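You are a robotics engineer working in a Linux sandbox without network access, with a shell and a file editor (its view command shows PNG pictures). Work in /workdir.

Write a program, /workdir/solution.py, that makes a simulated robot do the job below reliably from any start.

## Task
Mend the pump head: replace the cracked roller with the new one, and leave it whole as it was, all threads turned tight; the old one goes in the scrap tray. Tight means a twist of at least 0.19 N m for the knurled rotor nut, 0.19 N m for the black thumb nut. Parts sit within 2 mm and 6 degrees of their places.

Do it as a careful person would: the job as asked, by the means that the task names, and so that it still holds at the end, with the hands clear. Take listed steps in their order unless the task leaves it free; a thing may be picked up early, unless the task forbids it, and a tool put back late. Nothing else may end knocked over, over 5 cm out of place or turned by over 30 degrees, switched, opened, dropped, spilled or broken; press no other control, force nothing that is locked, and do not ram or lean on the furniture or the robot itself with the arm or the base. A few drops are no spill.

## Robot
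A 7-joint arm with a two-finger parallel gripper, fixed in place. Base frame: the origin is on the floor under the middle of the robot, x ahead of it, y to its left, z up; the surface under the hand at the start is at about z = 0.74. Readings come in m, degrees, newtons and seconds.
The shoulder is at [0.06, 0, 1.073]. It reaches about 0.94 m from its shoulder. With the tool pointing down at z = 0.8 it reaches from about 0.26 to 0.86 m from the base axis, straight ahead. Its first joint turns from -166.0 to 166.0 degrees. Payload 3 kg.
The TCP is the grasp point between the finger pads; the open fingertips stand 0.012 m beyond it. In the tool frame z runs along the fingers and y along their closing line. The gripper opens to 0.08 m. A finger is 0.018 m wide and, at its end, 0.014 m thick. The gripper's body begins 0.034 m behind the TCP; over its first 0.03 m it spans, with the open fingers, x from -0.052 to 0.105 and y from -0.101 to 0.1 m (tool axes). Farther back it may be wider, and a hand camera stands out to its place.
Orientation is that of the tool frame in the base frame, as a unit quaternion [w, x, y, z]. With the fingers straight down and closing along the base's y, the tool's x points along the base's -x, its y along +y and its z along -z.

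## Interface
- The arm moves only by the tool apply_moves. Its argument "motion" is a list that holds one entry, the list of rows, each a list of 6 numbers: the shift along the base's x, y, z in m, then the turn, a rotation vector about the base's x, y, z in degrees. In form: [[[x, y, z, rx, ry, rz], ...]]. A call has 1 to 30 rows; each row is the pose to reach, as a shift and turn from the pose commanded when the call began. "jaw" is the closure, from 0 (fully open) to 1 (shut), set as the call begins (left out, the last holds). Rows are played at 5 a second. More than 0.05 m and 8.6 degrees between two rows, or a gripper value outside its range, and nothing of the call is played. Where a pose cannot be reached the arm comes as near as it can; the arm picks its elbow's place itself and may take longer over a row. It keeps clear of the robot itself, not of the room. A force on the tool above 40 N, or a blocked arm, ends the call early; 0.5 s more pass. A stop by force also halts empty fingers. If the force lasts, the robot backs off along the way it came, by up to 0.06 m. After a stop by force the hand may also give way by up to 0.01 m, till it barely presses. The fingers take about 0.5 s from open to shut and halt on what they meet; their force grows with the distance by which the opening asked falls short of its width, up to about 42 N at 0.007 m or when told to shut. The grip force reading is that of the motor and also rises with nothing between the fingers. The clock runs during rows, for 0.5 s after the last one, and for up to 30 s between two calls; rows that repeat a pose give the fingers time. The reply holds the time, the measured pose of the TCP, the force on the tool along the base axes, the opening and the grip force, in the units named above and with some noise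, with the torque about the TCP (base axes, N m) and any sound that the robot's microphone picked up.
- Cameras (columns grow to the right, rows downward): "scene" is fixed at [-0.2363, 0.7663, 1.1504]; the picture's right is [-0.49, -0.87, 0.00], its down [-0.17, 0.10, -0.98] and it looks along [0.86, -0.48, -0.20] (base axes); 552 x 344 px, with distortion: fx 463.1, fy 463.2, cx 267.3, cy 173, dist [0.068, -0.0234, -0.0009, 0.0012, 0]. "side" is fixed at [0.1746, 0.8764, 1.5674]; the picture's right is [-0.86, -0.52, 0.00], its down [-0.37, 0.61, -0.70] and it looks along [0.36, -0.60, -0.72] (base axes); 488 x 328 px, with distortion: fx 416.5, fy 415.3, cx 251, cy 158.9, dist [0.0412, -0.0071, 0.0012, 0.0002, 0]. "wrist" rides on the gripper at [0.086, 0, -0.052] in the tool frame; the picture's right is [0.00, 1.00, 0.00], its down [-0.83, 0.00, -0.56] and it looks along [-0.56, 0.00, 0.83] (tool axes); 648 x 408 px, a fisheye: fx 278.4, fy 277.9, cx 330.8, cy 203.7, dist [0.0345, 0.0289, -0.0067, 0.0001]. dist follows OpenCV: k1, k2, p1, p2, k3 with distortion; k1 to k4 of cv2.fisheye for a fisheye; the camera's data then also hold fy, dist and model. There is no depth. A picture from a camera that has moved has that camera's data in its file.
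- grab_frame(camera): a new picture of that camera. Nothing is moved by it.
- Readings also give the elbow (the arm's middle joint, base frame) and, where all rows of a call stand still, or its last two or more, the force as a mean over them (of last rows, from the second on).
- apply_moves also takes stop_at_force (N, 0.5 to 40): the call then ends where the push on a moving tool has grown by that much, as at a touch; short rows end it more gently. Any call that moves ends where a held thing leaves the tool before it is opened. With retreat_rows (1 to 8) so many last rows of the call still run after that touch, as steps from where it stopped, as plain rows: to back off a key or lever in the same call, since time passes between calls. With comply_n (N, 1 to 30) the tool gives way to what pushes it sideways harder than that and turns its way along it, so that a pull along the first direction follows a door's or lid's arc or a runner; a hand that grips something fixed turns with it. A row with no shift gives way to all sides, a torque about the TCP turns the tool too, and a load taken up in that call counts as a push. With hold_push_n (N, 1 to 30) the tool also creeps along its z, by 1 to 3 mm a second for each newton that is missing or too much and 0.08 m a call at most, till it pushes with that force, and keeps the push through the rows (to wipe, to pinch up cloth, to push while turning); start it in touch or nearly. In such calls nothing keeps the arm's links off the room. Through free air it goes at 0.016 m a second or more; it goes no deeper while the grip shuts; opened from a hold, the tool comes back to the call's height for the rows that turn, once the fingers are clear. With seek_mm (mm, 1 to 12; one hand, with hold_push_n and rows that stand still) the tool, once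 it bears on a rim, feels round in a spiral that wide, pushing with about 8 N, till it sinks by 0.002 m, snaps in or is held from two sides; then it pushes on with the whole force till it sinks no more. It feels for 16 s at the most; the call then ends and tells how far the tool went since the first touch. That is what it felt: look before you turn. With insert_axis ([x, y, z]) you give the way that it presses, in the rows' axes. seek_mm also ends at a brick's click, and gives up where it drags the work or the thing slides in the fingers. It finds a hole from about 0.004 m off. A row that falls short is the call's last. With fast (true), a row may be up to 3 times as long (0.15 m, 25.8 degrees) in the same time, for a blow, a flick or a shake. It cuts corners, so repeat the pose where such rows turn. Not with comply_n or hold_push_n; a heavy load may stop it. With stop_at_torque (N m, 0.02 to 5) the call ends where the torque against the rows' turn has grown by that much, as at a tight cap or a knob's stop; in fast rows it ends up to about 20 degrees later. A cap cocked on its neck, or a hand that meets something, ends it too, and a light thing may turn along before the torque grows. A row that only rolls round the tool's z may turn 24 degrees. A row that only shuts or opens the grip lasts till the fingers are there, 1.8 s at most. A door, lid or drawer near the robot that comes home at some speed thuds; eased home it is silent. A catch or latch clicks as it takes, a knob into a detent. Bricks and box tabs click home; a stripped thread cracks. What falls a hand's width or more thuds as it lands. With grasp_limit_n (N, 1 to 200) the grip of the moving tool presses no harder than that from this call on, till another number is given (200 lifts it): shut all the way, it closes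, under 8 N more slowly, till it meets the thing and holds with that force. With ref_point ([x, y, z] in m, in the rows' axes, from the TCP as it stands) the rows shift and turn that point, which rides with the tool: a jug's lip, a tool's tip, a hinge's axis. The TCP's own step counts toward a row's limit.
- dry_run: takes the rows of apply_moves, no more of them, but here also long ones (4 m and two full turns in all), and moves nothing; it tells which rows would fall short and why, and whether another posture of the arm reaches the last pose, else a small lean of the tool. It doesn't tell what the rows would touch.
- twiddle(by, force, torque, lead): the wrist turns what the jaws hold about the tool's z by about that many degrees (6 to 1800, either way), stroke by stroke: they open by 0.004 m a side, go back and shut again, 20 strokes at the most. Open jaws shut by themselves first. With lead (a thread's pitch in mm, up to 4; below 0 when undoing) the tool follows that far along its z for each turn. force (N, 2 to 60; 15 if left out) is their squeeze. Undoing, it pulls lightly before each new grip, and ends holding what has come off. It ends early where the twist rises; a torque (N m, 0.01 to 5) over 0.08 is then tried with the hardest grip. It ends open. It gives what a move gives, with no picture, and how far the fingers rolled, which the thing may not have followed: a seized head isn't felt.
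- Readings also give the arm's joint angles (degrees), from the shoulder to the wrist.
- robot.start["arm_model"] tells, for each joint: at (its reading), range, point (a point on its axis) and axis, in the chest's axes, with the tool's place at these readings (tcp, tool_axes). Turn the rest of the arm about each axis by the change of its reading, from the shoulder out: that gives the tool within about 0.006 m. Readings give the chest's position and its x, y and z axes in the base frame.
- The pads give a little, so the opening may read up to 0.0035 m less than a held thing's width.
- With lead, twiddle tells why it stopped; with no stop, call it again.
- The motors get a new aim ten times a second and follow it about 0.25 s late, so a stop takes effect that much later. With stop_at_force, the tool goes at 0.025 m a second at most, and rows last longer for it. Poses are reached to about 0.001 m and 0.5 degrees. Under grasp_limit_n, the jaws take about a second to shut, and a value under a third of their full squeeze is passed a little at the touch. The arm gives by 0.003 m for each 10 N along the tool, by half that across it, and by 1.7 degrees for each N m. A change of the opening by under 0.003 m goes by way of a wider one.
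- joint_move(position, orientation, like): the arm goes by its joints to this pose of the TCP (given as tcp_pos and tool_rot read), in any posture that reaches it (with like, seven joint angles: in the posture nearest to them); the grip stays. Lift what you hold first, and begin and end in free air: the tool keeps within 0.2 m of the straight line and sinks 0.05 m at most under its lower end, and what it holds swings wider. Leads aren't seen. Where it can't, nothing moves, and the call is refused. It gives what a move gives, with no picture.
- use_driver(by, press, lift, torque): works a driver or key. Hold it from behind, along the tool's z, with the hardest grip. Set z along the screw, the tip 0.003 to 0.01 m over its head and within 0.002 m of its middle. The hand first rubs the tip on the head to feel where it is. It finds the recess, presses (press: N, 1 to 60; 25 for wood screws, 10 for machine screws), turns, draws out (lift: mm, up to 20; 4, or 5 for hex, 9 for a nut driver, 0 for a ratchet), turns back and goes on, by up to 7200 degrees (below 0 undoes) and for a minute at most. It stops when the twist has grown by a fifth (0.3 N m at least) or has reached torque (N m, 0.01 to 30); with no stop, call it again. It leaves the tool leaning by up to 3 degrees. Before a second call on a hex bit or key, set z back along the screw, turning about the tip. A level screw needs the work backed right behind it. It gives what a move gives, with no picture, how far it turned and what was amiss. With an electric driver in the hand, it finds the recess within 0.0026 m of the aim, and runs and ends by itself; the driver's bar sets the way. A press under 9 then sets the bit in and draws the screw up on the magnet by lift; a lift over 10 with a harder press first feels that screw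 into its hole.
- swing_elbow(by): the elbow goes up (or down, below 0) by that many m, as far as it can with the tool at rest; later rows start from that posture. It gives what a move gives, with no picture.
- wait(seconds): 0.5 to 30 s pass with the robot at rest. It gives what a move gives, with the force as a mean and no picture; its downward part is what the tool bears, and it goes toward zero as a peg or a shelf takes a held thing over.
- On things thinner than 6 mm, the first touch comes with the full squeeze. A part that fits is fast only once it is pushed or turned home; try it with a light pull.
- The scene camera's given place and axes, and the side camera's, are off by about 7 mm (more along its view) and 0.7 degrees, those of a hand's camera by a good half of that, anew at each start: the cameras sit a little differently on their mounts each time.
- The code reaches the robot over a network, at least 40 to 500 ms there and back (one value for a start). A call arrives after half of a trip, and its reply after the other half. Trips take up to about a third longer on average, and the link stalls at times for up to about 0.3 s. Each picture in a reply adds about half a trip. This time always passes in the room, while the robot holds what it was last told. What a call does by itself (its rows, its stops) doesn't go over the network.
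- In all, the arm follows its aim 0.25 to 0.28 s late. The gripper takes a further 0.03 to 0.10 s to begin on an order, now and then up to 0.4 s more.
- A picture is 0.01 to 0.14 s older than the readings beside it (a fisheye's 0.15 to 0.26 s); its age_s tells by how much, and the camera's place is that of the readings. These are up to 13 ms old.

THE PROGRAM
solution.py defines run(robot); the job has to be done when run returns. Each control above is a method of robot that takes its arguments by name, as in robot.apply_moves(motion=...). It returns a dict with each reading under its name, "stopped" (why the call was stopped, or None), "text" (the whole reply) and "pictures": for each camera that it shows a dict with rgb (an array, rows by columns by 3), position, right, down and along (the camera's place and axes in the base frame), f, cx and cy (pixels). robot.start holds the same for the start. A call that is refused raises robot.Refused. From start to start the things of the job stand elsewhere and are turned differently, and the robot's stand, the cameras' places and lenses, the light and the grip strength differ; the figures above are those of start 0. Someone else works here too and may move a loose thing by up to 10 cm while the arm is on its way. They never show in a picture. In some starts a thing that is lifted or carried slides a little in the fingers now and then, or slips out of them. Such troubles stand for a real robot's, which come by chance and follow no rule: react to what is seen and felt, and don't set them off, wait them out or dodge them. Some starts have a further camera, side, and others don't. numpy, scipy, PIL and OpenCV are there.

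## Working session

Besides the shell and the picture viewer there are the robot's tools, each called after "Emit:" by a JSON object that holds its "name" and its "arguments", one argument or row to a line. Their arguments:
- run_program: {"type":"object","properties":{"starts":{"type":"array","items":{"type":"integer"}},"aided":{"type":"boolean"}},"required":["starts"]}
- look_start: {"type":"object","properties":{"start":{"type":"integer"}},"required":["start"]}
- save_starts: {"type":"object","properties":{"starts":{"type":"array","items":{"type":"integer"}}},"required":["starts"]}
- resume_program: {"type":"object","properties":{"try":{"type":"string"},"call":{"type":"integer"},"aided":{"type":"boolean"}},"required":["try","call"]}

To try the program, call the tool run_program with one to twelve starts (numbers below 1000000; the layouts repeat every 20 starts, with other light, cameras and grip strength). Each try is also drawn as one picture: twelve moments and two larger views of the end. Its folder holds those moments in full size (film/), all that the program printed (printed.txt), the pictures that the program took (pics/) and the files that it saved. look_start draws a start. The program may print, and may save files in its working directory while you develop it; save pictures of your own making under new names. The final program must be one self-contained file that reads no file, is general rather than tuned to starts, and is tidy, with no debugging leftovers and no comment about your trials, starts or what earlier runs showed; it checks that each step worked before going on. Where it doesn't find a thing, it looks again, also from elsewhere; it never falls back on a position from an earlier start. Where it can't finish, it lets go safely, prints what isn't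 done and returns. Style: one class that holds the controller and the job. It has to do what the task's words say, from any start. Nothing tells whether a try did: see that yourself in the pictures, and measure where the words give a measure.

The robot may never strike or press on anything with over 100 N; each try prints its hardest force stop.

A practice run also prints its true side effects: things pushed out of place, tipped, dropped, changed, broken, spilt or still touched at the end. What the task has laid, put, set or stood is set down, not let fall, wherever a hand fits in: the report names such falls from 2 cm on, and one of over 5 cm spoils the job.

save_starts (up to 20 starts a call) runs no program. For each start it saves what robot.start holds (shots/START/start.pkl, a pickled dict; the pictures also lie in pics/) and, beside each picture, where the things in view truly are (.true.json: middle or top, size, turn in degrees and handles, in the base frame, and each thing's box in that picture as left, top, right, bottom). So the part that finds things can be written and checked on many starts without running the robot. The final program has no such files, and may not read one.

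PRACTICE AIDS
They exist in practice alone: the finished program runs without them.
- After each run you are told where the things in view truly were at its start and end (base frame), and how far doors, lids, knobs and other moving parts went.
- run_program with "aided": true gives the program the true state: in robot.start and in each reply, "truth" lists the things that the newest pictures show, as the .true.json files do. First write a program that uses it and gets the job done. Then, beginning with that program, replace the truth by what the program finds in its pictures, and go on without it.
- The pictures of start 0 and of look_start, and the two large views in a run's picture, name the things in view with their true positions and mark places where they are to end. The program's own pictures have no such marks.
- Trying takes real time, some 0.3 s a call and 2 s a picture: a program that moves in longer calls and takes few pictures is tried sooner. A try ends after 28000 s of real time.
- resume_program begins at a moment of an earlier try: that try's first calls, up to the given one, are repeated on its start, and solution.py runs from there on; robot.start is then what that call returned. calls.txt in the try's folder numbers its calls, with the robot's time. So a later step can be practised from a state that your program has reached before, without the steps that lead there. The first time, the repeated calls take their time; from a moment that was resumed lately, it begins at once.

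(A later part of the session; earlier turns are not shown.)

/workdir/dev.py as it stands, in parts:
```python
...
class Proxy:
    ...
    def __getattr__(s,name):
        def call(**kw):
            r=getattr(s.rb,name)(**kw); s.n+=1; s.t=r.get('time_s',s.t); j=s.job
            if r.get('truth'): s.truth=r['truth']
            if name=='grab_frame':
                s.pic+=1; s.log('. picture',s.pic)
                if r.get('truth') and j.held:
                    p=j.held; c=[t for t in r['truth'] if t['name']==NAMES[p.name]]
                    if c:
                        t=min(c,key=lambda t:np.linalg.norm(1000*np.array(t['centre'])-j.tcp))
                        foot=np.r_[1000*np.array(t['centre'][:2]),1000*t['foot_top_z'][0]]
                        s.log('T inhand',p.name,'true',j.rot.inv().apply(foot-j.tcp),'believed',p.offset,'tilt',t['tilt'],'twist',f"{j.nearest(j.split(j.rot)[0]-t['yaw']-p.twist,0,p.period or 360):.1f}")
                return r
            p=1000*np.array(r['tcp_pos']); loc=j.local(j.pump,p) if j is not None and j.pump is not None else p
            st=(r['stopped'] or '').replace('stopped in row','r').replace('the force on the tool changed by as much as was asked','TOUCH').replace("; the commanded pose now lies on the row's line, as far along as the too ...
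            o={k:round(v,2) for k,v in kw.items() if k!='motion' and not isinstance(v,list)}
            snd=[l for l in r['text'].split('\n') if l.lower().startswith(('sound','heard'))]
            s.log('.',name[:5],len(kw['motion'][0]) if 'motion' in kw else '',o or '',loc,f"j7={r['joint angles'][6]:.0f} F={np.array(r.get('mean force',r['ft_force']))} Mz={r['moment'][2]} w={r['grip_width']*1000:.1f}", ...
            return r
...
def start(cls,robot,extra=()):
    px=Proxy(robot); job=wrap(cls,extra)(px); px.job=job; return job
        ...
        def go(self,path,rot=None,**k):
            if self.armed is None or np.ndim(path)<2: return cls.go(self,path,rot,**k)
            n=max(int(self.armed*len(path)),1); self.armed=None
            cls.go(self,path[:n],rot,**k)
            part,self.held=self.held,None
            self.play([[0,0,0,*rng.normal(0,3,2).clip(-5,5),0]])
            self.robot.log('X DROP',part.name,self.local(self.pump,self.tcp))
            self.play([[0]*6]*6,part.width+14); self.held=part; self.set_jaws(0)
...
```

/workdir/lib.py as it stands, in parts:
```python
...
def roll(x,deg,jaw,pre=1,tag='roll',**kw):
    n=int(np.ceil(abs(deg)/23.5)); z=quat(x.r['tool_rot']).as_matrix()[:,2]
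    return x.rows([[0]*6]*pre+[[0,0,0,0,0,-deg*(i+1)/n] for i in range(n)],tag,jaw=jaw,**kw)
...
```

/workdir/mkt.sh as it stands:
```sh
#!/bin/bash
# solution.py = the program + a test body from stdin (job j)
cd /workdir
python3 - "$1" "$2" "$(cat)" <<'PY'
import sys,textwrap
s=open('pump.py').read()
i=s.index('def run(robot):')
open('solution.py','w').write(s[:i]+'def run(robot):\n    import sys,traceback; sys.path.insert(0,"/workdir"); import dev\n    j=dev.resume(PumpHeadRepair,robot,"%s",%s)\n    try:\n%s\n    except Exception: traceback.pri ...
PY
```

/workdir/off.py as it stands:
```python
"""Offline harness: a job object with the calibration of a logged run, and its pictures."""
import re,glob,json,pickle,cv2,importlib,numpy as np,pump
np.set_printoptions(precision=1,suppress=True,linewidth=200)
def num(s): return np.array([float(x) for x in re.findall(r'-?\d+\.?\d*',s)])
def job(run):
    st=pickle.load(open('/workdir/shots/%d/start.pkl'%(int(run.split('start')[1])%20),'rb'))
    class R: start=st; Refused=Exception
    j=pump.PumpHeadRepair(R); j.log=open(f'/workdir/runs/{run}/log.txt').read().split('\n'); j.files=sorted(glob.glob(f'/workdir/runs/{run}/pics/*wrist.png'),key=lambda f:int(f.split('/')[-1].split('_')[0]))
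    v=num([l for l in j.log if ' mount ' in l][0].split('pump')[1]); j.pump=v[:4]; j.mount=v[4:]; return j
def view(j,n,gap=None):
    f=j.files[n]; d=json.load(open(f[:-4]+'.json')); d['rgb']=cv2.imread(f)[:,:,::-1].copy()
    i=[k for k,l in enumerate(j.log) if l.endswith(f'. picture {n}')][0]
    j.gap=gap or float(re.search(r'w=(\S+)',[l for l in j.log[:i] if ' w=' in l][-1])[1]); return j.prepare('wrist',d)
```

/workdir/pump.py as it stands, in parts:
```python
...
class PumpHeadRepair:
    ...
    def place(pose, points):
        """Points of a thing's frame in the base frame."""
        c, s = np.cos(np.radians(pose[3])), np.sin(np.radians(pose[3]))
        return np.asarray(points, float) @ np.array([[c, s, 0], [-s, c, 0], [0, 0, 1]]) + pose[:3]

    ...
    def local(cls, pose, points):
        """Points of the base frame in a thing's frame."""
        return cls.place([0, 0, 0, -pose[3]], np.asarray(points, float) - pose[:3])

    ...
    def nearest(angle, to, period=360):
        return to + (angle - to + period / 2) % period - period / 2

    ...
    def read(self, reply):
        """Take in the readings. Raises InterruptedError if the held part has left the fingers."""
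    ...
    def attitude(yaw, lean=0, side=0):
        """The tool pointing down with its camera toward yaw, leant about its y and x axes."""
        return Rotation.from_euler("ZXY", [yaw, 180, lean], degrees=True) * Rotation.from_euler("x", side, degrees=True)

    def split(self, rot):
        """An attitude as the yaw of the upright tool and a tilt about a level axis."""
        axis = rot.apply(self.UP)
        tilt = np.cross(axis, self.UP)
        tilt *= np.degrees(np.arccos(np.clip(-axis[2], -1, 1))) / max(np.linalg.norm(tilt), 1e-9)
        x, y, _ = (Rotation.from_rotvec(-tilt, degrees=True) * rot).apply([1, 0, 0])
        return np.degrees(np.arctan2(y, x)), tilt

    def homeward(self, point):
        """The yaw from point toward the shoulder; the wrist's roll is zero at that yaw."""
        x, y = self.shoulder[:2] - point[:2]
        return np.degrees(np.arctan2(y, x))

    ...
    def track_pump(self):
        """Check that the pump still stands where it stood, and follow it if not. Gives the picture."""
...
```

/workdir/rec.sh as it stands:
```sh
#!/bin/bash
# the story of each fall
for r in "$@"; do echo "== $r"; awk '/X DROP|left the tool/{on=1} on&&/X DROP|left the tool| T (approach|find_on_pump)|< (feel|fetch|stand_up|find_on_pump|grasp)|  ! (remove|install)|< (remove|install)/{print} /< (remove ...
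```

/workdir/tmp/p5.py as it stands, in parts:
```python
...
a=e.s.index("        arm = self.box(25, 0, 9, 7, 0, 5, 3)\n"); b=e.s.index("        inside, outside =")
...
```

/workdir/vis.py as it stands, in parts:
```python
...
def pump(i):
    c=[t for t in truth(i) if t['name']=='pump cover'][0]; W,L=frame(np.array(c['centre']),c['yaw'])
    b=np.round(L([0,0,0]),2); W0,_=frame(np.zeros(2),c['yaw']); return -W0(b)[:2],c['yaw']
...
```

```bash
cd /workdir; for r in runs/025_*; do echo "$r injected $(grep -c 'X DROP' $r/log.txt) printed $(grep -c slipped $r/printed.txt)"; done; p(){ awk -v a=$2 -v b=$3 '$1>=a && $1<=b' runs/$1/log.txt | sed -E 's/ +/ /g' | grep -v wait | cut -c1-170; echo; }; p 025_start113 188 208; p 025_start124 122 140; p 025_start114 528 537
```

```text
runs/025_start111 injected 6 printed 6
runs/025_start112 injected 3 printed 3
runs/025_start113 injected 1 printed 1
runs/025_start114 injected 3 printed 3
runs/025_start115 injected 5 printed 5
runs/025_start116 injected 1 printed 1
runs/025_start118 injected 3 printed 3
runs/025_start119 injected 4 printed 4
runs/025_start120 injected 5 printed 5
runs/025_start123 injected 5 printed 5
runs/025_start124 injected 1 printed 1
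runs/025_start129 injected 7 printed 10
 188 348.8 . picture 28
 188 348.8 < find_on_pump thumb nut = [609. 210.4 816.8] cpu 0.5
 188 348.8 T find_on_pump thumb nut [ 61.5 -69. 77. ] err [ 6. 0.4 -1.2] tilt 0
 188 348.8 > fetch thumb nut [609. 210.4 816.8] ()
 188 348.8 < stance thumb nut = (644.90, -30) cpu 0.0
 188 348.8 > free_spot thumb nut
 189 352.2 . apply 8 [ 130.3 -223.9 215.6] j7=-39 F=[ 1.2 -0.4 0.3] Mz=0.02 w=10.0 
 191 353.6 . picture 29
 191 353.6 < free_spot thumb nut = [652. -35.4 739.8 314.9] cpu 0.0
 192 356.9 . apply 10 {'jaw': np.float64(0.57)} [ 61.7 -67.4 214.6] j7=-120 F=[-0.6 0.7 -0.7] Mz=-0.03 w=34.9 
 193 361.8 . apply 30 {'stop_at_force': 3} [ 62.4 -68.7 160.7] j7=-125 F=[ 1.4 -1.1 1.1] Mz=0.0 w=34.9 r 21: TOUCH 
 194 363.1 . apply 2 [ 62.3 -68.6 162.2] j7=-125 F=[-0.7 -0.3 0.4] Mz=-0.02 w=34.9 
 194 363.1 < fetch thumb nut = False cpu 0.1
 194 363.1 > find_on_pump thumb nut
 194 363.1 > track_pump
 195 364.7 . apply 4 [ 62. -68.8 215.4] j7=-120 F=[0.5 0.8 0.3] Mz=-0.04 w=34.9 
 196 367.5 . apply 10 [ -0.2 0.2 214.9] j7=-28 F=[-0.4 -0.3 -1. ] Mz=0.03 w=34.9 
 198 368.9 . picture 30
 198 368.9 < track_pump = view cpu 0.0
 198 368.9 pump [614.4 302.7 739.8 314.9]
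 199 371.0 . apply 4 [ 95. -0.3 239.2] j7=-36 F=[-0.4 -0.1 -0.2] Mz=0.01 w=34.9 
 201 372.4 . picture 31
 201 372.4 < find_on_pump thumb nut = [609. 210.4 816.8] cpu 0.5
 201 372.4 T find_on_pump thumb nut [ 61.5 -69. 77. ] err [ 6. 0.4 -1.2] tilt 0
 201 372.4 > fetch thumb nut [609. 210.4 816.8] (644.90)
 201 372.4 < stance thumb nut = (584.90, -30) cpu 0.0
 201 372.4 > free_spot thumb nut
 202 375.7 . apply 8 [ 129. -225.4 215.2] j7=-38 F=[ 0.4 0.3 -0.2] Mz=0.02 w=34.9 
 204 377.1 . picture 32
 204 377.1 < free_spot thumb nut = [652. -32.5 739.8 314.9] cpu 0.0
 205 379.6 . apply 6 {'jaw': np.float64(0.57)} [ 62.1 -70.1 214.5] j7=-73 F=[ 0.7 -0.3 0.7] Mz=0.02 w=34.9 
 206 386.4 . apply 30 {'stop_at_force': 3} [ 62. -68.1 126.5] j7=-96 F=[-0.4 0. 0.4] Mz=0.01 w=34.9 
 207 389.5 . apply 17 {'stop_at_force': 3} [ 61.6 -68.5 101.6] j7=-102 F=[0.3 0.6 0.6] Mz=-0.01 w=34.9 r 12: TOUCH 
 208 390.7 . apply 2 [ 61.6 -68.6 102.4] j7=-102 F=[ 0.1 0.1 -0.5] Mz=0.0 w=34.9 
 208 390.7 < fetch thumb nut = False cpu 0.1
 208 390.7 > find_on_pump thumb nut
 208 390.7 > track_pump

 122 212.5 . picture 24
 122 212.5 < find_on_pump thumb nut = None cpu 0.5
 122 212.5 > pick_up thumb nut 3 postures
 122 212.5 > approach thumb nut 3 postures ()
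 123 215.7 . apply 7 [ -52.1 -134.7 215.8] j7=-27 F=[-0.4 -1.3 -0.4] Mz=-0.01 w=10.0 
 125 217.0 . picture 25
 125 217.0 < candidates thumb nut = () cpu 0.0
 126 218.7 . apply 2 [ -51.8 -134.5 215.9] j7=-27 F=[ 0.1 0.4 -0.1] Mz=0.0 w=10.0 
 128 220.1 . picture 26
 128 220.1 < candidates thumb nut = ([530.5 -67.5 739.3 375.6], [ 494.5 -238.5 739.3 375.6], [523. -19.5 739.3 360.6]) cpu 0.1
 128 220.1 < recognise = None cpu 0.3
 128 220.1 < recognise = None cpu 0.2
 128 220.1 < recognise = None cpu 0.2
 129 223.4 . apply 6 [ -1.5 -241. 331.1] j7=-43 F=[-0.2 0.5 0.4] Mz=0.0 w=10.0 
 131 224.8 . picture 27
 131 224.8 < candidates thumb nut = ([536. 217.1 739.3 420.6], [737. 215.6 739.3 420.6], [ 384.5 -192.4 739.3 390.6], [740. 167.6 739.3 285.6]) cpu 1.0
 131 224.8 < candidates thumb nut = ([536. 217.1 739.3 420.6]) cpu 0.0
 131 224.8 < candidates thumb nut = ([735.5 217.1 739.3 390.6]) cpu 0.0
 131 224.8 < candidates thumb nut = ([ 384.5 -193.9 739.3 390.6]) cpu 0.0
 131 224.8 < candidates thumb nut = ([740. 167.6 739.3 285.6]) cpu 0.0
 131 224.8 < candidates thumb nut = ([690.5 169.1 739.3 285.6]) cpu 0.0
 131 224.8 < candidates thumb nut = ([686. 218.6 739.3 345.6]) cpu 0.0
 131 224.8 < candidates thumb nut = () cpu 0.0
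 132 228.5 . apply 7 [ 25. -108.5 215.1] j7=-30 F=[-0.4 -1. 0.1] Mz=-0.02 w=10.0 
 134 229.9 . picture 28
 134 229.9 < candidates thumb nut = ([ 494. -246.4 739.3 375.6]) cpu 0.0
 134 229.9 < recognise = None cpu 0.2
 135 233.1 . apply 8 [ 200.7 -220.4 330.8] j7=-54 F=[-0.4 0.6 -0.4] Mz=0.01 w=10.0 
 137 234.5 . picture 29
 137 234.5 < candidates thumb nut = ([539. 206.6 739.3 435.6], [767. -99.4 739.3 390.6], [590. 208.1 739.3 285.6], [738.5 214.1 739.3 420.6]) cpu 1.1
 137 234.5 < candidates thumb nut = ([539. 206.6 739.3 435.6]) cpu 0.0
 137 234.5 < candidates thumb nut = ([ 768.5 -102.4 739.3 390.6]) cpu 0.0
 137 234.5 < candidates thumb nut = ([587. 208.1 739.3 285.6]) cpu 0.0
 137 234.5 < candidates thumb nut = ([737. 212.6 739.3 420.6]) cpu 0.0
 137 234.5 < candidates thumb nut = ([740. 163.1 739.3 300.6]) cpu 0.0
 137 234.5 < candidates thumb nut = ([686. 214.1 739.3 360.6]) cpu 0.0
 137 234.5 < candidates thumb nut = ([689. 163.1 739.3 300.6]) cpu 0.0
 137 234.5 < candidates thumb nut = ([659. 121.1 739.3 420.6]) cpu 0.0
 137 234.5 < candidates thumb nut = () cpu 0.0
 138 239.6 . apply 13 [ -8.3 119.4 215.5] j7=-12 F=[-0.4 -0.8 -0.2] Mz=-0.01 w=10.0 
 140 241.0 . picture 30
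 140 241.0 < candidates thumb nut = () cpu 0.0

 528 915.6 . picture 81
 528 915.6 < recognise = (lying, [700.8 465. 740.9 346.8]) cpu 0.4
 528 915.6 < recognise = (lying, [700.3 464.8 739.4 347.1]) cpu 0.2
 528 915.6 < approach cracked roller = (lying, 404.66, 30) cpu 2.7
 528 915.6 T approach cracked roller lying [ 44.5 174.9 0. ] err [-0.7 -0.2 2.4] tilt 90
 528 915.6 > stand_up cracked roller lying ()
 528 915.6 > fetch cracked roller [700.3 464.8 748.4] (392.06, 302.06)
 528 915.6 < stance cracked roller = (599.66, -30) cpu 0.0
 528 915.6 > free_spot cracked roller
 529 918.2 . apply 7 [ 44.7 176.4 213.5] j7=-190 F=[-0.8 -0.2 -0.4] Mz=-0.02 w=32.1 
 530 923.0 . apply 21 [ 122.2 -190.3 214.5] j7=-40 F=[-0.3 0. 0.2] Mz=-0.01 w=32.1 
 531 924.3 . apply 4 [ 130.1 -224.9 214.8] j7=-25 F=[ 0.4 -0.3 -0.5] Mz=-0.02 w=32.1 
 533 925.5 . picture 82
 533 925.5 < free_spot cracked roller = [549.6 12.8 739.4 314.7] cpu 0.1
 534 928.8 . apply 13 {'jaw': np.float64(0.5)} [ 44.2 174.7 214.3] j7=-46 F=[ 0.5 0. -0.1] Mz=0.0 w=39.9 
 535 935.3 . apply 30 {'stop_at_force': 3} [ 44.4 175. 125.3] j7=-51 F=[ 0.2 -0.7 -0.3] Mz=0.02 w=39.9 
 536 939.7 . apply 30 {'stop_at_force': 3} [ 44.7 174.7 77. ] j7=-53 F=[-0.1 -0.5 0.8] Mz=-0.03 w=39.9 r 19: TOUCH 
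 537 940.7 . apply 2 [ 45. 175. 78.1] j7=-53 F=[-1.3 0.9 -0.3] Mz=0.0 w=39.9 
 537 940.7 < fetch cracked roller = False cpu 0.1
 537 940.7 < stand_up cracked roller = None cpu 0.1
 537 940.7 > approach cracked roller 2 postures ()
```

```bash
cd /workdir; python3 - <<'P'
import off,cv2,numpy as np,re
def pic(run,call):
    j=off.job(run); n=[int(l.split()[-1]) for l in j.log if '. picture' in l and int(l.split()[0])<=call][-1]
    return cv2.resize(cv2.imread(j.files[n]),(810,510),interpolation=cv2.INTER_CUBIC)
ims=[pic('025_start113',188),pic('025_start124',119),pic('025_start124',128),pic('025_start114',528)]
cv2.imwrite('tmp/a.png',np.vstack([np.hstack(ims[:2]),np.hstack(ims[2:])]))
P
```

```text
(no output)
```

View /workdir/tmp/a.png

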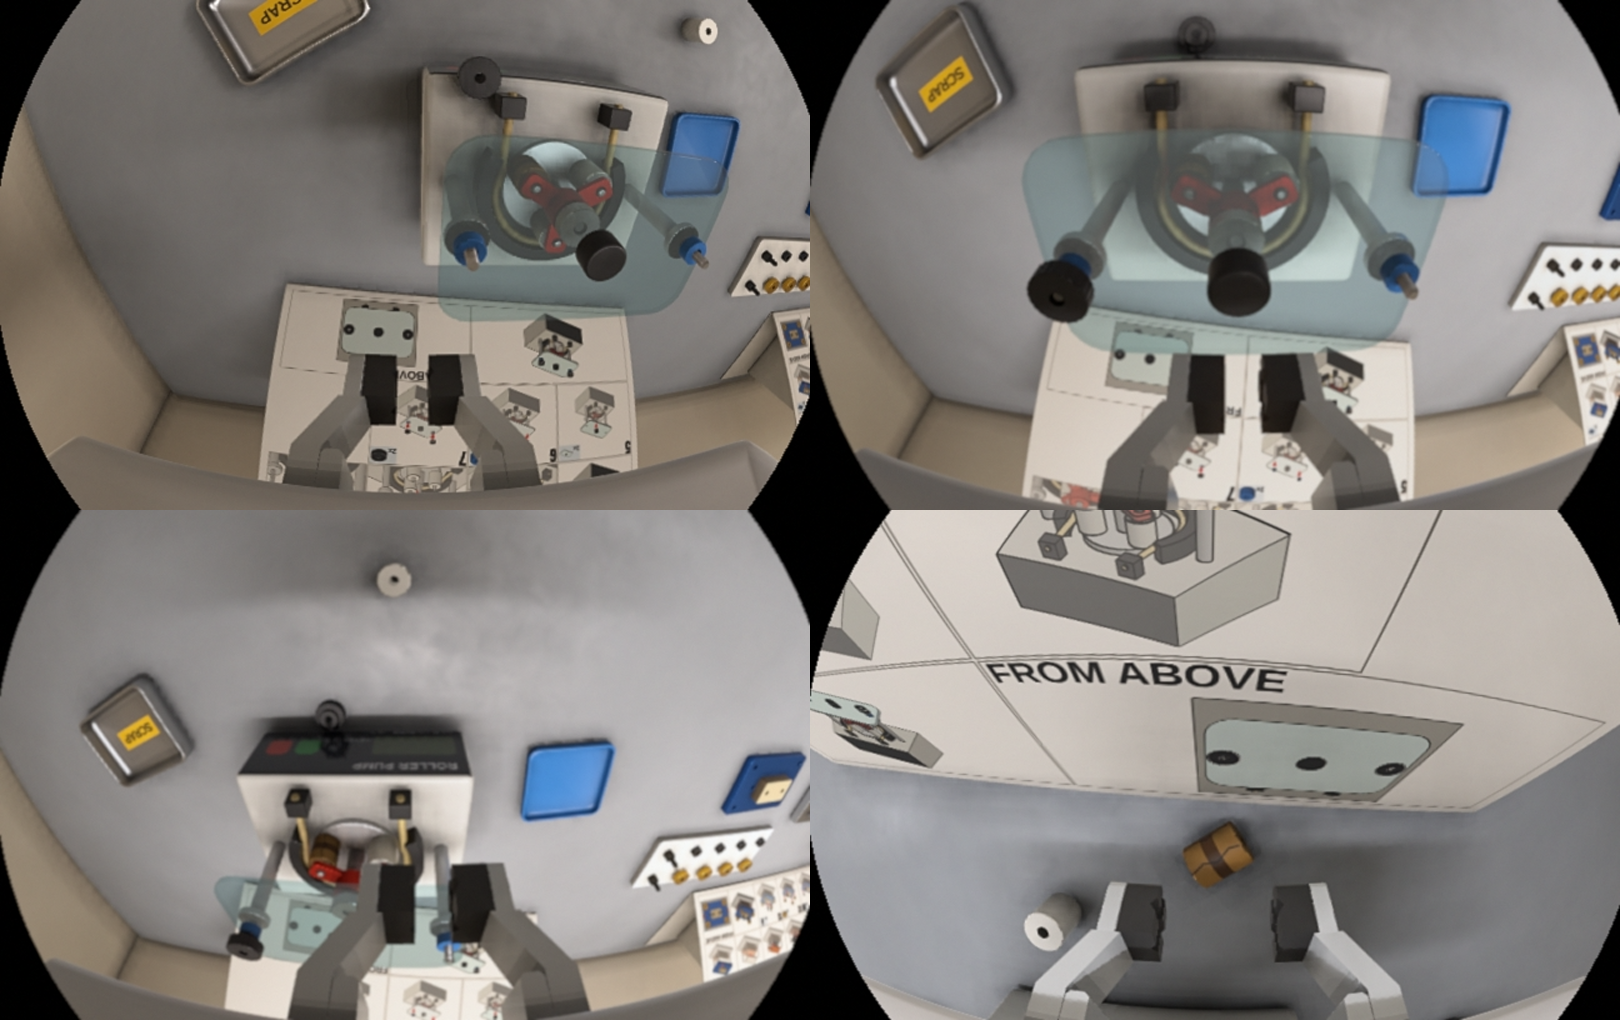

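```bash
cd /workdir; tail -5 runs/025_start129/calls.txt; awk '$1>=1046 && $1<=1066' runs/025_start129/log.txt | cut -c1-200 | tail -32; ./rec.sh runs/025_start129 | tail -40; grep -n "pump \[" runs/025_start129/log.txt | wc -l; for r in 025_start129 025_start112; do echo $r; grep -B4 "< track_pump" runs/$r/log.txt | grep -o "wait.*j7=[-0-9]*" | grep -o "j7=.*" | tr '\n' ' '; echo; done
```

```text
1061 2146.5 s apply_moves
1062 2147.8 s apply_moves
1063 2150.4 s apply_moves
1064 2151.8 s wait
1065 2153.0 s apply_moves
1052 2124.9     < recognise = (rotor nut, [385.8 351.6 740.3 315. ]) cpu 0.0
1052 2124.9     < recognise = (rotor nut, [386.1 352.  739.6 315. ]) cpu 0.0
1052 2124.9    < approach rotor nut = (rotor nut, 584.99, 0) cpu 0.2
1052 2124.9    T approach rotor nut rotor nut [ -45.7 -177.4    0. ] err [ 0.1 -0.  -0.4] tilt 0
1052 2124.9    > grasp rotor nut [386.1 352.  757.6] rot
1053 2128.6     . apply 12 {'stop_at_force': 4} [ -45.4 -177.5   29.3] j7=53 F=[-0.1 -0.5  0.2] Mz=0.02 w=35.1  
1054 2130.5     . apply 5 {'stop_at_force': 4} [ -45.7 -177.4   18.6] j7=53 F=[0.1 0.7 0.1] Mz=0.01 w=35.1  
1055 2131.9     . apply 2 {'jaw': 1.0} [ -45.6 -177.5   18.5] j7=53 F=[-0.1 -0.1 -0.1] Mz=0.0 w=24.6  
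1055 2131.9    < grasp rotor nut = True cpu 0.0
1055 2131.9   < pick_up rotor nut = True cpu 0.2
1055 2131.9   > insert rotor nut
1055 2131.9    > carry [543.9 445.1 879.6] rot
1056 2134.7     . apply 10  [ -45.8 -177.5  152.7] j7=50 F=[-0.1 -0.1 -0.2] Mz=-0.02 w=24.8  
1057 2139.8     . apply 21  [ -3.2 -11.8 204.6] j7=-128 F=[0.7 0.  0.2] Mz=-0.04 w=24.8  
1058 2141.3     . apply 3  [  1.4  -2.6 205.1] j7=-138 F=[-0.7 -0.6 -0.7] Mz=0.0 w=24.8  
1059 2142.5     . apply 1  [  1.3  -3.2 205.5] j7=-140 F=[ 0.5 -0.7  0.1] Mz=-0.01 w=24.8  
1059 2142.5     X DROP rotor nut [  1.3  -3.2 205.5]
1060 2144.9     . apply 6 {'jaw': 0.51} [  1.4  -3.1 205.4] j7=-140 F=[-0.   0.  -0.1] Mz=0.0 w=39.8  
1061 2146.5     . apply 2 {'jaw': 1.0} [  1.4  -3.1 205.4] j7=-140 F=[-0.2 -0.1 -0.2] Mz=-0.04 w=0.0  
1061 2146.5    ! carry InterruptedError('the rotor nut slipped out of the fingers')
1061 2146.5   ! insert InterruptedError('the rotor nut slipped out of the fingers')
1061 2146.5   > feel rotor nut
1061 2146.5    > track_pump
1062 2147.8     . apply 2  [ -1.   -2.9 214.2] j7=-138 F=[-0.5  0.   0.1] Mz=0.01 w=0.0  
1063 2150.4     . apply 21  [  1.4  -1.6 214.4] j7=-71 F=[ 0.8 -0.2  0.7] Mz=0.01 w=0.0  
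1064 2151.8     . wait  {'seconds': 0.6} [  1.3  -1.5 214.5] j7=-71 F=[ 0.1 -0.1 -0. ] Mz=-0.07 w=0.0  
1064 2151.8    ! track_pump RuntimeError('the arm was stopped on its way (the pose is out of reach)')
1064 2151.8   ! feel RuntimeError('the arm was stopped on its way (the pose is out of reach)')
1064 2151.8  ! install RuntimeError('the arm was stopped on its way (the pose is out of reach)')
1064 2151.8  > withdraw
1065 2153.0   . apply 5  [  3.6  -1.6 263. ] j7=-74 F=[ 0.1 -0.3  0.1] Mz=-0.01 w=0.0  
1065 2153.0  < withdraw = None cpu 0.0
636 T approach new roller new roller [ 331.6 -215.6 0. ] err [-0.1 0.8 -0.4] tilt 0
660 < feel new roller = 0.30
660 < install new roller = None
680 X DROP rotor plate [ 30.5 -127.2 205.9]
691 < feel rotor plate = None
697 < find_on_pump rotor plate = None
705 T approach rotor plate rotor plate [ 36.5 -129.1 0. ] err [-3.5 -3.2 -0.4] tilt 0
706 < grasp rotor plate = False
718 T approach rotor plate rotor plate [ 35.5 -129.5 0. ] err [-4.5 -2.8 -0.4] tilt 0
719 < grasp rotor plate = False
728 T approach rotor plate rotor plate [ 36.3 -129.2 0. ] err [-3.7 -3.1 -0.4] tilt 0
729 < grasp rotor plate = False
741 T approach rotor plate rotor plate [ 35.7 -129.8 0. ] err [-4.5 -3.2 -0.4] tilt 0
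742 < grasp rotor plate = False
751 T approach rotor plate rotor plate [ 36.5 -129.5 0. ] err [-3.8 -3.5 -0.4] tilt 0
752 < grasp rotor plate = False
764 T approach rotor plate rotor plate [ 35.3 -129.6 0. ] err [-4.6 -2.7 -0.4] tilt 0
765 < grasp rotor plate = False
774 T approach rotor plate rotor plate [ 36.3 -129.2 0. ] err [-3.7 -3.2 -0.4] tilt 0
775 < grasp rotor plate = False
787 T approach rotor plate rotor plate [ 35. -129.4 0. ] err [-4.7 -2.4 -0.4] tilt 0
788 < grasp rotor plate = False
797 T approach rotor plate rotor plate [ 36.2 -129.4 0. ] err [-3.9 -3.2 -0.4] tilt 0
798 < grasp rotor plate = False
811 T approach rotor plate rotor plate [ 36.2 -130. 0. ] err [-4.3 -3.7 -0.4] tilt 0
816 . apply 21 [ 74.6 -150.6 193.5] j7=-83 F=[ 0.3 0. -1.2] Mz=-0.02 w=0.0 r 13: the held thing left the tool; the commanded pose 
827 < feel rotor plate = 4.40
838 < grasp rotor plate = False
866 T approach rotor plate rotor plate [ 57.3 -133.4 0. ] err [ 3.1 -4. -0.4] tilt 180
869 < grasp rotor plate = False
952 < find_on_pump rotor plate = None
964 T approach rotor plate inverted [ 56.5 -133. 0. ] err [ 2.7 -3.9 -0.4] tilt 180
975 . apply 11 [ 72.2 -160.8 168.4] j7=7 F=[-0.4 -0.1 1.6] Mz=0.01 w=0.3 r 11: the held thing left the tool; the commanded pose is
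987 < feel rotor plate = 4.50
998 < grasp rotor plate = False
1007 T approach rotor plate rotor plate [ 80.4 -185.8 0. ] err [ 4.3 3.8 -0.4] tilt 0
1038 < feel rotor plate = 0.50
1038 < install rotor plate = None
1059 X DROP rotor nut [ 1.3 -3.2 205.5]
1064 ! install RuntimeError('the arm was stopped on its way (the pose is out of reach)')
41
025_start129
j7=-8 j7=-8 j7=-2 j7=-2 j7=4 j7=4 j7=5 j7=5 j7=8 j7=7 j7=7 j7=7 j7=11 j7=10 j7=13 j7=13 j7=13 j7=13 j7=14 j7=14 j7=14 j7=14 j7=-13 j7=-12 j7=-12 j7=-14 j7=-14 j7=-15 j7=-16 j7=-15 j7=-14 j7=-14 j7=-14 j7=34 j7=34 j7=34 j7=34 j7=35 j7=54 j7=34 
025_start112
j7=-12 j7=-12 j7=-4 j7=-6 j7=2 j7=2 j7=2 j7=2 j7=4 j7=4 j7=-32 j7=-32 j7=5 j7=5 j7=7 j7=7 j7=8 j7=8 j7=9 j7=9 j7=9 j7=-36 j7=-36 j7=-36 j7=-38 j7=-36 j7=-36 j7=-36 j7=-36 j7=-42 j7=-42 j7=-40 j7=-40 j7=-39 j7=-39 j7=-39 j7=-40 j7=-40 j7=-42 j7=-42 j7=-43 
```

```bash
cd /workdir; p(){ awk -v a=$2 -v b=$3 '$1>=a && $1<=b' runs/$1/log.txt | sed -E 's/ +/ /g' | grep -vE "wait|picture|cpu" | cut -c1-190; echo; }; p 025_start129 686 691; p 025_start129 700 719; p 025_start129 808 842;  grep -E "stance rotor plate" runs/025_start129/log.txt | awk '{print $1,$7,$8}' | tr '\n' ';'
```

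```text
 686 1391.4 pump [544. 445.8 739.6 315. ]
 687 1394.0 . apply 7 {'jaw': 0.85} [ -0.6 -1.5 215.1] j7=28 F=[-0.6 0.1 -0.3] Mz=0.0 w=12.2 
 688 1396.0 . apply 6 [ 0.1 -0.3 167. ] j7=26 F=[0.5 0.1 0.3] Mz=-0.02 w=12.2 
 689 1399.3 . apply 12 {'stop_at_force': 5} [ -0.3 -1. 136.5] j7=25 F=[ 0.1 0.4 -0.5] Mz=-0.01 w=12.2 
 690 1401.5 . apply 7 {'stop_at_force': 4} [ -0.1 -1.3 129.7] j7=25 F=[ 0.3 0. -0.5] Mz=-0.02 w=12.2 
 691 1403.3 . apply 5 [ -1.1 -0.4 215.1] j7=28 F=[-0.6 0. -0.2] Mz=0.02 w=12.2 
 691 1403.3 > retrieve rotor plate
 691 1403.3 > find_on_pump rotor plate
 691 1403.3 > track_pump

 701 1417.5 . apply 7 {'jaw': 0.55} [ 36.1 -130.3 214.3] j7=33 F=[ 0.5 -0.1 0.8] Mz=0.01 w=35.8 
 702 1424.4 . apply 30 {'stop_at_force': 4} [ 35.8 -130.1 83.9] j7=20 F=[1.3 0.3 0.7] Mz=0.0 w=35.8 
 703 1426.0 . apply 4 {'stop_at_force': 4} [ 35.8 -130.4 75.3] j7=19 F=[ 0.5 -0.1 0.2] Mz=-0.01 w=35.8 
 705 1427.3 T approach rotor plate rotor plate [ 36.5 -129.1 0. ] err [-3.5 -3.2 -0.4] tilt 0
 705 1427.3 > grasp rotor plate [478.5 328.8 759.6] rot
 706 1430.2 . apply 12 {'stop_at_force': 4} [ 36. -129.9 54.8] j7=17 F=[-1.8 -1.4 1.9] Mz=0.13 w=35.8 r 8: TOUCH 
 706 1430.2 > approach rotor plate 2 postures (538.67)
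 707 1432.7 . apply 8 [ 36.3 -130.5 214.7] j7=34 F=[ 0.1 0. -0.2] Mz=0.0 w=35.8 
 708 1434.9 . apply 7 [ 35.6 -129.7 214.9] j7=-11 F=[0.2 0.3 0.3] Mz=0.02 w=35.8 
 710 1436.3 > free_spot rotor plate
 711 1438.5 . apply 4 [ 19.5 -226. 215.6] j7=2 F=[0.4 0.7 1.5] Mz=-0.02 w=35.8 
 714 1443.4 . apply 11 {'jaw': 0.55} [ 35.1 -130.1 214.8] j7=-95 F=[ 0.1 -0.5 -0.2] Mz=-0.02 w=35.8 
 715 1450.3 . apply 30 {'stop_at_force': 4} [ 36.1 -130. 83.6] j7=-113 F=[-0.1 -0.7 -0.4] Mz=-0.03 w=35.8 
 716 1452.0 . apply 4 {'stop_at_force': 4} [ 35.5 -129.9 75.4] j7=-114 F=[ 0.1 0.5 -0.3] Mz=0.04 w=35.8 
 718 1453.4 T approach rotor plate rotor plate [ 35.5 -129.5 0. ] err [-4.5 -2.8 -0.4] tilt 0
 718 1453.4 > grasp rotor plate [477.5 329.2 760.4] rot
 719 1456.5 . apply 12 {'stop_at_force': 4} [ 36.9 -129.4 53.1] j7=-116 F=[ 1.2 -0.4 1.1] Mz=-0.04 w=35.8 r 8: TOUCH 
 719 1456.5 > approach rotor plate 2 postures (538.67, 658.57)

 808 1649.2 . apply 30 {'stop_at_force': 4} [ 35.8 -129.9 83.4] j7=-145 F=[ 0.3 -1.4 0. ] Mz=-0.01 w=35.8 
 809 1650.8 . apply 4 {'stop_at_force': 4} [ 36.1 -129.9 74.8] j7=-144 F=[ 1. 0.1 -0.1] Mz=0.0 w=35.8 
 811 1652.3 T approach rotor plate rotor plate [ 36.2 -130. 0. ] err [-4.3 -3.7 -0.4] tilt 0
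 811 1652.3 > grasp rotor plate [477.7 328.3 762.6] rot
 812 1656.1 . apply 11 {'stop_at_force': 4} [ 36.6 -130.2 36.5] j7=-143 F=[-0.2 0.1 0. ] Mz=-0.02 w=35.8 
 813 1658.1 . apply 6 {'stop_at_force': 4} [ 36.4 -130.9 22.7] j7=-143 F=[-0.4 0.1 -0.4] Mz=-0.02 w=35.8 
 814 1659.5 . apply 2 {'jaw': 1.0} [ 36.5 -130.8 22.6] j7=-143 F=[-0. -0.1 -0.1] Mz=0.04 w=24.4 
 814 1659.5 > park
 814 1659.5 > carry [507.7 234.3 762.2] rot
 815 1663.0 . apply 14 [ 35.9 -129.6 209.1] j7=-150 F=[ 0.3 -0.2 0.7] Mz=0.01 w=24.4 
 816 1666.2 . apply 21 [ 74.6 -150.6 193.5] j7=-83 F=[ 0.3 0. -1.2] Mz=-0.02 w=0.0 r 13: the held thing left the tool; the commanded pose is now the measured one ['heard: thud']
 816 1666.2 ! carry InterruptedError('the rotor plate slipped out of the fingers')
 816 1666.2 ! park InterruptedError('the rotor plate slipped out of the fingers')
 816 1666.2 ! pick_up InterruptedError('the rotor plate slipped out of the fingers')
 816 1666.2 ! retrieve InterruptedError('the rotor plate slipped out of the fingers')
 816 1666.2 > feel rotor plate
 816 1666.2 > track_pump
 817 1668.3 . apply 6 [ 74.5 -151. 214.4] j7=-89 F=[ 0.2 0. -0.5] Mz=-0.01 w=0.0 
 818 1673.0 . apply 16 [ 1.3 -1.8 214.6] j7=34 F=[ 0.5 -0.5 0.2] Mz=0.0 w=0.0 
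 820 1674.4 pump [544. 445.8 739.6 315. ]
 821 1676.4 . apply 7 {'jaw': 0.85} [ 1.3 -1.8 214.6] j7=34 F=[0.6 0. 0.2] Mz=0.02 w=12.1 
 822 1678.5 . apply 6 [ 0.6 -1.2 166.4] j7=36 F=[ 0.5 -0.6 0.2] Mz=0.0 w=12.1 
 823 1680.3 . apply 3 {'stop_at_force': 5} [ 2.7 -0.7 166.7] j7=36 F=[ 0.3 -0.8 0.4] Mz=-0.03 w=12.1 
 824 1682.0 . apply 3 {'stop_at_force': 5} [ -1. -1.9 166.5] j7=36 F=[0.2 0.2 0.7] Mz=-0.02 w=12.1 
 825 1683.0 . apply 3 {'stop_at_force': 5} [ -1.1 -1.8 166.6] j7=36 F=[ 0.8 -0.2 -0.4] Mz=0.04 w=12.1 
 826 1686.3 . apply 12 {'stop_at_force': 5} [ -0.9 -1.5 138.2] j7=37 F=[-0.2 0.1 0.3] Mz=0.0 w=12.1 r 12: TOUCH 
 827 1688.1 . apply 5 [ -0.6 -1.8 215.2] j7=35 F=[ 0. 0.2 -0.3] Mz=0.03 w=12.1 
 827 1688.1 > take_off rotor plate 4.40
 827 1688.1 > track_pump
 828 1689.4 . apply 2 [ 0.5 -1. 215.1] j7=34 F=[0.6 0.2 0.1] Mz=-0.01 w=12.1 
 830 1690.9 pump [544. 445.8 739.6 315. ]
 831 1693.0 . apply 7 {'jaw': 0.55} [ 2.3 -0.7 214.8] j7=57 F=[ 0.1 -0.2 1. ] Mz=0.01 w=36.0 
 831 1693.0 > grasp rotor plate [544. 445.8 868.5] rot
 832 1697.2 . apply 20 {'stop_at_force': 4} [ 4.2 -0.2 153.7] j7=77 F=[ 0. 0.3 -0.1] Mz=0.04 w=36.0 
 833 1698.2 . apply 3 {'stop_at_force': 5} [ 3.8 0.4 154.2] j7=77 F=[ 1. -0.1 0.7] Mz=-0.02 w=36.0 
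 834 1699.8 . apply 3 {'stop_at_force': 5} [ 2.3 -0.6 154.1] j7=77 F=[ 0.6 -1.2 0.6] Mz=-0.01 w=36.0 
 835 1700.8 . apply 3 {'stop_at_force': 5} [ 2.3 -0.5 154.1] j7=77 F=[ 0.6 -0.5 -0.2] Mz=0.0 w=36.0 
 836 1703.7 . apply 10 {'stop_at_force': 4} [ 2. -0.4 130. ] j7=78 F=[ 0. -0.8 -0.2] Mz=-0.01 w=36.0 
 837 1705.1 . apply 2 {'jaw': 1.0} [ 1.5 0. 130. ] j7=78 F=[0.2 2.1 0. ] Mz=-0.06 w=7.7 
 838 1706.5 . apply 2 {'jaw': 0.55} [ 1.8 -0.8 130.2] j7=78 F=[-0.1 0.4 -0.2] Mz=0.0 w=35.8 
 838 1706.5 > pick_up rotor plate 1 postures
 838 1706.5 > approach rotor plate 1 postures ()
 839 1708.3 . apply 5 [ 1.8 -1.4 216.2] j7=76 F=[-0.8 1.1 -0.1] Mz=0.03 w=35.8 
 840 1710.5 . apply 7 [ 74.5 -150.6 215.8] j7=35 F=[-0.4 0.6 0. ] Mz=0.03 w=35.8 

368 = (539.97,;397 = (582.69,;669 = (945.78,;700 = (539.22,;710 = (659.10,;723 = (539.19,;733 = (659.08,;746 = (539.06,;756 = (659.03,;769 = (539.17,;779 = (659.14,;792 = (539.08,;802 = (419.01,;857 = (394.38,;889 = (629.04,;904 = (629.15,;919 = (628.81,;937 = (628.86,;955 = (388.61,;1002 = (587.55,;
```

```bash
cd /workdir; python3 - <<'P'
s=open('dev.py').read()
s=s.replace('''st[:260],snd or '')''','''st[:260],snd or '',np.round(r['joint angles']).astype(int) if name!='apply_moves' else '')''')
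open('dev.py','w').write(s)
P
./mkt.sh 025_start129 1062 <<'P'
print(robot.start['joint angles'],robot.start['elbow'])
def show(t): print(t,j.reply['joint angles'],j.reply['elbow'],j.local(j.pump,j.tcp),j.split(j.rot)[0]-j.pump[3],j.reply['stopped'])
print(j.go(j.aim,j.attitude(j.pump[3]-90))); print(j.reply['text'][:900]); show('turned')
print(j.go(j.aim,j.attitude(j.pump[3]-90))); show('again')
j.read(j.robot.swing_elbow(by=0.3)); print(j.reply['text'][:600]); show('swung')
print(j.go(j.aim,j.attitude(j.pump[3]-90))); show('again')
j.read(j.robot.swing_elbow(by=0.3)); show('swung')
print(j.go(j.aim,j.attitude(j.pump[3]-135))); show('135')
robot.grab_frame(camera='scene')
P
```

```text
(no output)
```

Emit:
{"name": "resume_program", "arguments": {
  "try": "025_start129",
  "call": 1062,
  "aided": true
}}

```text
start 129: the program ran to its end; ended at 2160 s after 7 calls; force stops 0; side effects: none; picture: runs/026_start129/film.png
truly, at the start (base frame, m): roller middle [0.563, 0.464, 0.831], turned -45.0 degrees; roller middle [0.519, 0.452, 0.831], turned -45.0 degrees; roller middle [0.482, 0.677, 0.753], turned 90.0 degrees; rotor plate middle [0.548, 0.449, 0.853], turned -45.0 degrees; pump cover middle [0.544, 0.445, 0.899], turned -45.0 degrees; nylon spacer middle [0.496, 0.494, 0.897], turned -45.0 degrees; nylon spacer middle [0.593, 0.397, 0.897], turned -45.0 degrees; knurled rotor nut middle [0.544, 0.445, 0.868], turned -45.0 degrees; black thumb nut middle [0.496, 0.494, 0.907], turned -45.0 degrees; black thumb nut middle [0.593, 0.397, 0.907], turned -45.0 degrees; cracked roller middle [0.551, 0.42, 0.831], turned -45.0 degrees; scrap top [0.752, 0.316, 0.744], turned -26.0 degrees
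truly, at the end (base frame, m): roller middle [0.563, 0.462, 0.831], turned -45.0 degrees; roller middle [0.519, 0.451, 0.831], turned -45.0 degrees; roller middle [0.551, 0.419, 0.831], turned -94.0 degrees; rotor plate middle [0.539, 0.446, 0.853], turned 75.0 degrees; pump cover middle [0.263, 0.425, 0.751], turned -45.0 degrees; nylon spacer middle [0.447, 0.196, 0.744], turned -46.0 degrees; nylon spacer middle [0.492, 0.152, 0.744], turned -45.0 degrees; knurled rotor nut middle [0.307, 0.23, 0.746], turned 20.0 degrees; black thumb nut middle [0.304, 0.187, 0.746], turned -158.0 degrees; black thumb nut middle [0.398, 0.248, 0.746], turned 49.0 degrees; cracked roller middle [0.752, 0.317, 0.757], turned 150.0 degrees; scrap top [0.752, 0.316, 0.744], turned -26.0 degrees; roller pump middle [0.544, 0.445, 0.826], turned -45.0 degrees; spares dish middle [0.389, 0.573, 0.746], turned -39.0 degrees; scrap tray middle [0.752, 0.316, 0.751], turned -26.0 degrees; pump leaflet middle [0.698, 0.726, 0.873], turned -43.0 degrees
[163.7, -74.9, -90.7, 96.0, -74.7, 87.6, -138.1] [0.3754, -0.0051, 1.1557]
the pose is out of reach
time_s: 2150.0
tcp_pos: [0.5431, 0.4425, 0.9547]
tool_rot: [0.0, 0.993, -0.121, -0.001]
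ft_force: [-0.6, -0.4, 0.5]
moment: [-0.03, 0.01, -0.01]
grip_width: 0.0
grasp_force: 28.4
joint angles: [163.7, -76.7, -89.3, 95.8, -76.6, 89.3, -86.7]
elbow: [0.3765, -0.0115, 1.1482]
out of reach, approached as far as the arm can: row 7 (row 7: joint 1 at its end (1 is at the shoulder); short by 0.002 m and 4.0 degrees)
joints allow a turn about the tool's z of: [200.0, -120.0]
chest position: [-0.0001, -0.0002, 1.0731]
chest axes: [[1.0, 0.0, 0.0], [0.0, 1.0, 0.0], [0.0, 0.0, 1.0]]
turned [163.7, -76.7, -89.3, 95.8, -76.6, 89.3, -86.7] [0.3765, -0.0115, 1.1482] [  1.3  -2.4 215.1] -328.89482131529473 None
None
again [163.9, -69.4, -94.8, 96.3, -70.0, 83.4, 32.7] [0.369, -0.0041, 1.1795] [  1.4  -2.7 214.8] -449.56625656769415 None
time_s: 2155.3
tcp_pos: [0.5429, 0.4423, 0.9544]
tool_rot: [0.0, -0.387, 0.922, -0.001]
ft_force: [0.3, 0.2, -1.0]
moment: [-0.02, 0.01, 0.01]
grip_width: 0.0
grasp_force: 29.2
joint angles: [163.9, -69.4, -94.8, 96.3, -70.0, 83.4, 32.6]
elbow: [0.369, -0.0041, 1.1795]
out of reach, approached as far as the arm can: row 1
chest position: [-0.0001, -0.0002, 1.0731]
chest axes: [[1.0, 0.0, 0.0], [0.0, 1.0, 0.0], [0.0, 0.0, 1.0]]
swung [163.9, -69.4, -94.8, 96.3, -70.0, 83.4, 32.6] [0.369, -0.0041, 1.1795] [  1.3  -2.7 214.8] -449.4605467311894 None
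None
again [163.9, -69.4, -94.8, 96.3, -70.0, 83.4, 32.6] [0.369, -0.0041, 1.1795] [  1.2  -2.6 214.8] -449.4605467311894 None
swung [163.9, -69.4, -94.8, 96.3, -70.0, 83.4, 32.6] [0.369, -0.0041, 1.1795] [  1.2  -2.6 214.8] -449.4605467311894 None
None
135 [163.7, -70.9, -93.6, 96.3, -71.5, 84.6, 78.4] [0.3713, -0.0041, 1.1734] [  1.1  -2.6 215.2] -494.885408479171 None
```

```bash
cd /workdir; ./mkt.sh 025_start129 1062 <<'P'
def show(t): print(t,j.reply['time_s'],j.reply['joint angles'],j.reply['elbow'],j.local(j.pump,j.tcp),j.split(j.rot)[0]-j.pump[3],j.reply['stopped'])
j.go(j.place(j.pump,[0,-60,330])); show('up')
like=[j.homeward(j.tcp)+180-360,20,0,90,0,90,-14]
like[0]=j.nearest(like[0],0)
rot=j.attitude(j.pump[3]-90)
try:
    j.read(j.robot.joint_move(position=(j.tcp/1000).tolist(),orientation=np.roll(rot.as_quat(),1).tolist(),like=like)); print(j.reply['text'][:700]); show('joint')
except robot.Refused as e: print('refused',e)
j.aim,j.aim_rot=j.tcp,j.rot
j.track_pump(); show('tracked')
P
```

```text
(no output)
```

Emit:
{"name": "resume_program", "arguments": {
  "try": "025_start129",
  "call": 1062,
  "aided": true
}}

```text
start 129: the program ran to its end; ended at 2158 s after 5 calls; force stops 0; side effects: none; picture: runs/027_start129/film.png
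truly, at the start (base frame, m): roller middle [0.563, 0.464, 0.831], turned -45.0 degrees; roller middle [0.519, 0.452, 0.831], turned -45.0 degrees; roller middle [0.482, 0.677, 0.753], turned 90.0 degrees; rotor plate middle [0.548, 0.449, 0.853], turned -45.0 degrees; pump cover middle [0.544, 0.445, 0.899], turned -45.0 degrees; nylon spacer middle [0.496, 0.494, 0.897], turned -45.0 degrees; nylon spacer middle [0.593, 0.397, 0.897], turned -45.0 degrees; knurled rotor nut middle [0.544, 0.445, 0.868], turned -45.0 degrees; black thumb nut middle [0.496, 0.494, 0.907], turned -45.0 degrees; black thumb nut middle [0.593, 0.397, 0.907], turned -45.0 degrees; cracked roller middle [0.551, 0.42, 0.831], turned -45.0 degrees; scrap top [0.752, 0.316, 0.744], turned -26.0 degrees
truly, at the end (base frame, m): roller middle [0.563, 0.462, 0.831], turned -45.0 degrees; roller middle [0.519, 0.451, 0.831], turned -45.0 degrees; roller middle [0.551, 0.419, 0.831], turned -94.0 degrees; rotor plate middle [0.539, 0.446, 0.853], turned 75.0 degrees; pump cover middle [0.263, 0.425, 0.751], turned -45.0 degrees; nylon spacer middle [0.447, 0.196, 0.744], turned -46.0 degrees; nylon spacer middle [0.492, 0.152, 0.744], turned -45.0 degrees; knurled rotor nut middle [0.307, 0.23, 0.746], turned 20.0 degrees; black thumb nut middle [0.304, 0.187, 0.746], turned -158.0 degrees; black thumb nut middle [0.398, 0.248, 0.746], turned 49.0 degrees; cracked roller middle [0.752, 0.317, 0.757], turned 150.0 degrees; scrap top [0.752, 0.316, 0.744], turned -26.0 degrees; roller pump middle [0.544, 0.445, 0.826], turned -45.0 degrees; spares dish middle [0.389, 0.573, 0.746], turned -39.0 degrees; scrap tray middle [0.752, 0.316, 0.751], turned -26.0 degrees; pump leaflet middle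 [0.698, 0.726, 0.873], turned -43.0 degrees
up 2149.6 [155.4, -67.9, -78.7, 102.4, -66.2, 95.7, -136.3] [0.3525, -0.0505, 1.2082] [ -0.8 -59.6 330.7] -277.55026386701377 None
time_s: 2154.0
tcp_pos: [0.5015, 0.4035, 1.0698]
tool_rot: [-0.002, -0.382, 0.924, -0.001]
ft_force: [-0.2, 0.4, 0.6]
moment: [-0.02, -0.03, -0.04]
grip_width: 0.0
grasp_force: 28.6
joint angles: [48.9, 8.9, -6.9, 107.4, 1.2, 64.1, -3.2]
elbow: [0.153, 0.0909, 1.3745]
chest position: [-0.0001, -0.0002, 1.0731]
chest axes: [[1.0, 0.0, 0.0], [0.0, 1.0, 0.0], [0.0, 0.0, 1.0]]
joint 2154.0 [48.9, 8.9, -6.9, 107.4, 1.2, 64.1, -3.2] [0.153, 0.0909, 1.3745] [ -0.6 -59.4 330.2] -450.07764859111796 None
tracked 2157.2 [47.5, 25.5, -5.4, 100.9, 2.7, 53.4, -4.0] [0.2084, 0.1484, 1.3216] [ -0.8   0.3 216.1] -449.971774702365 None
```

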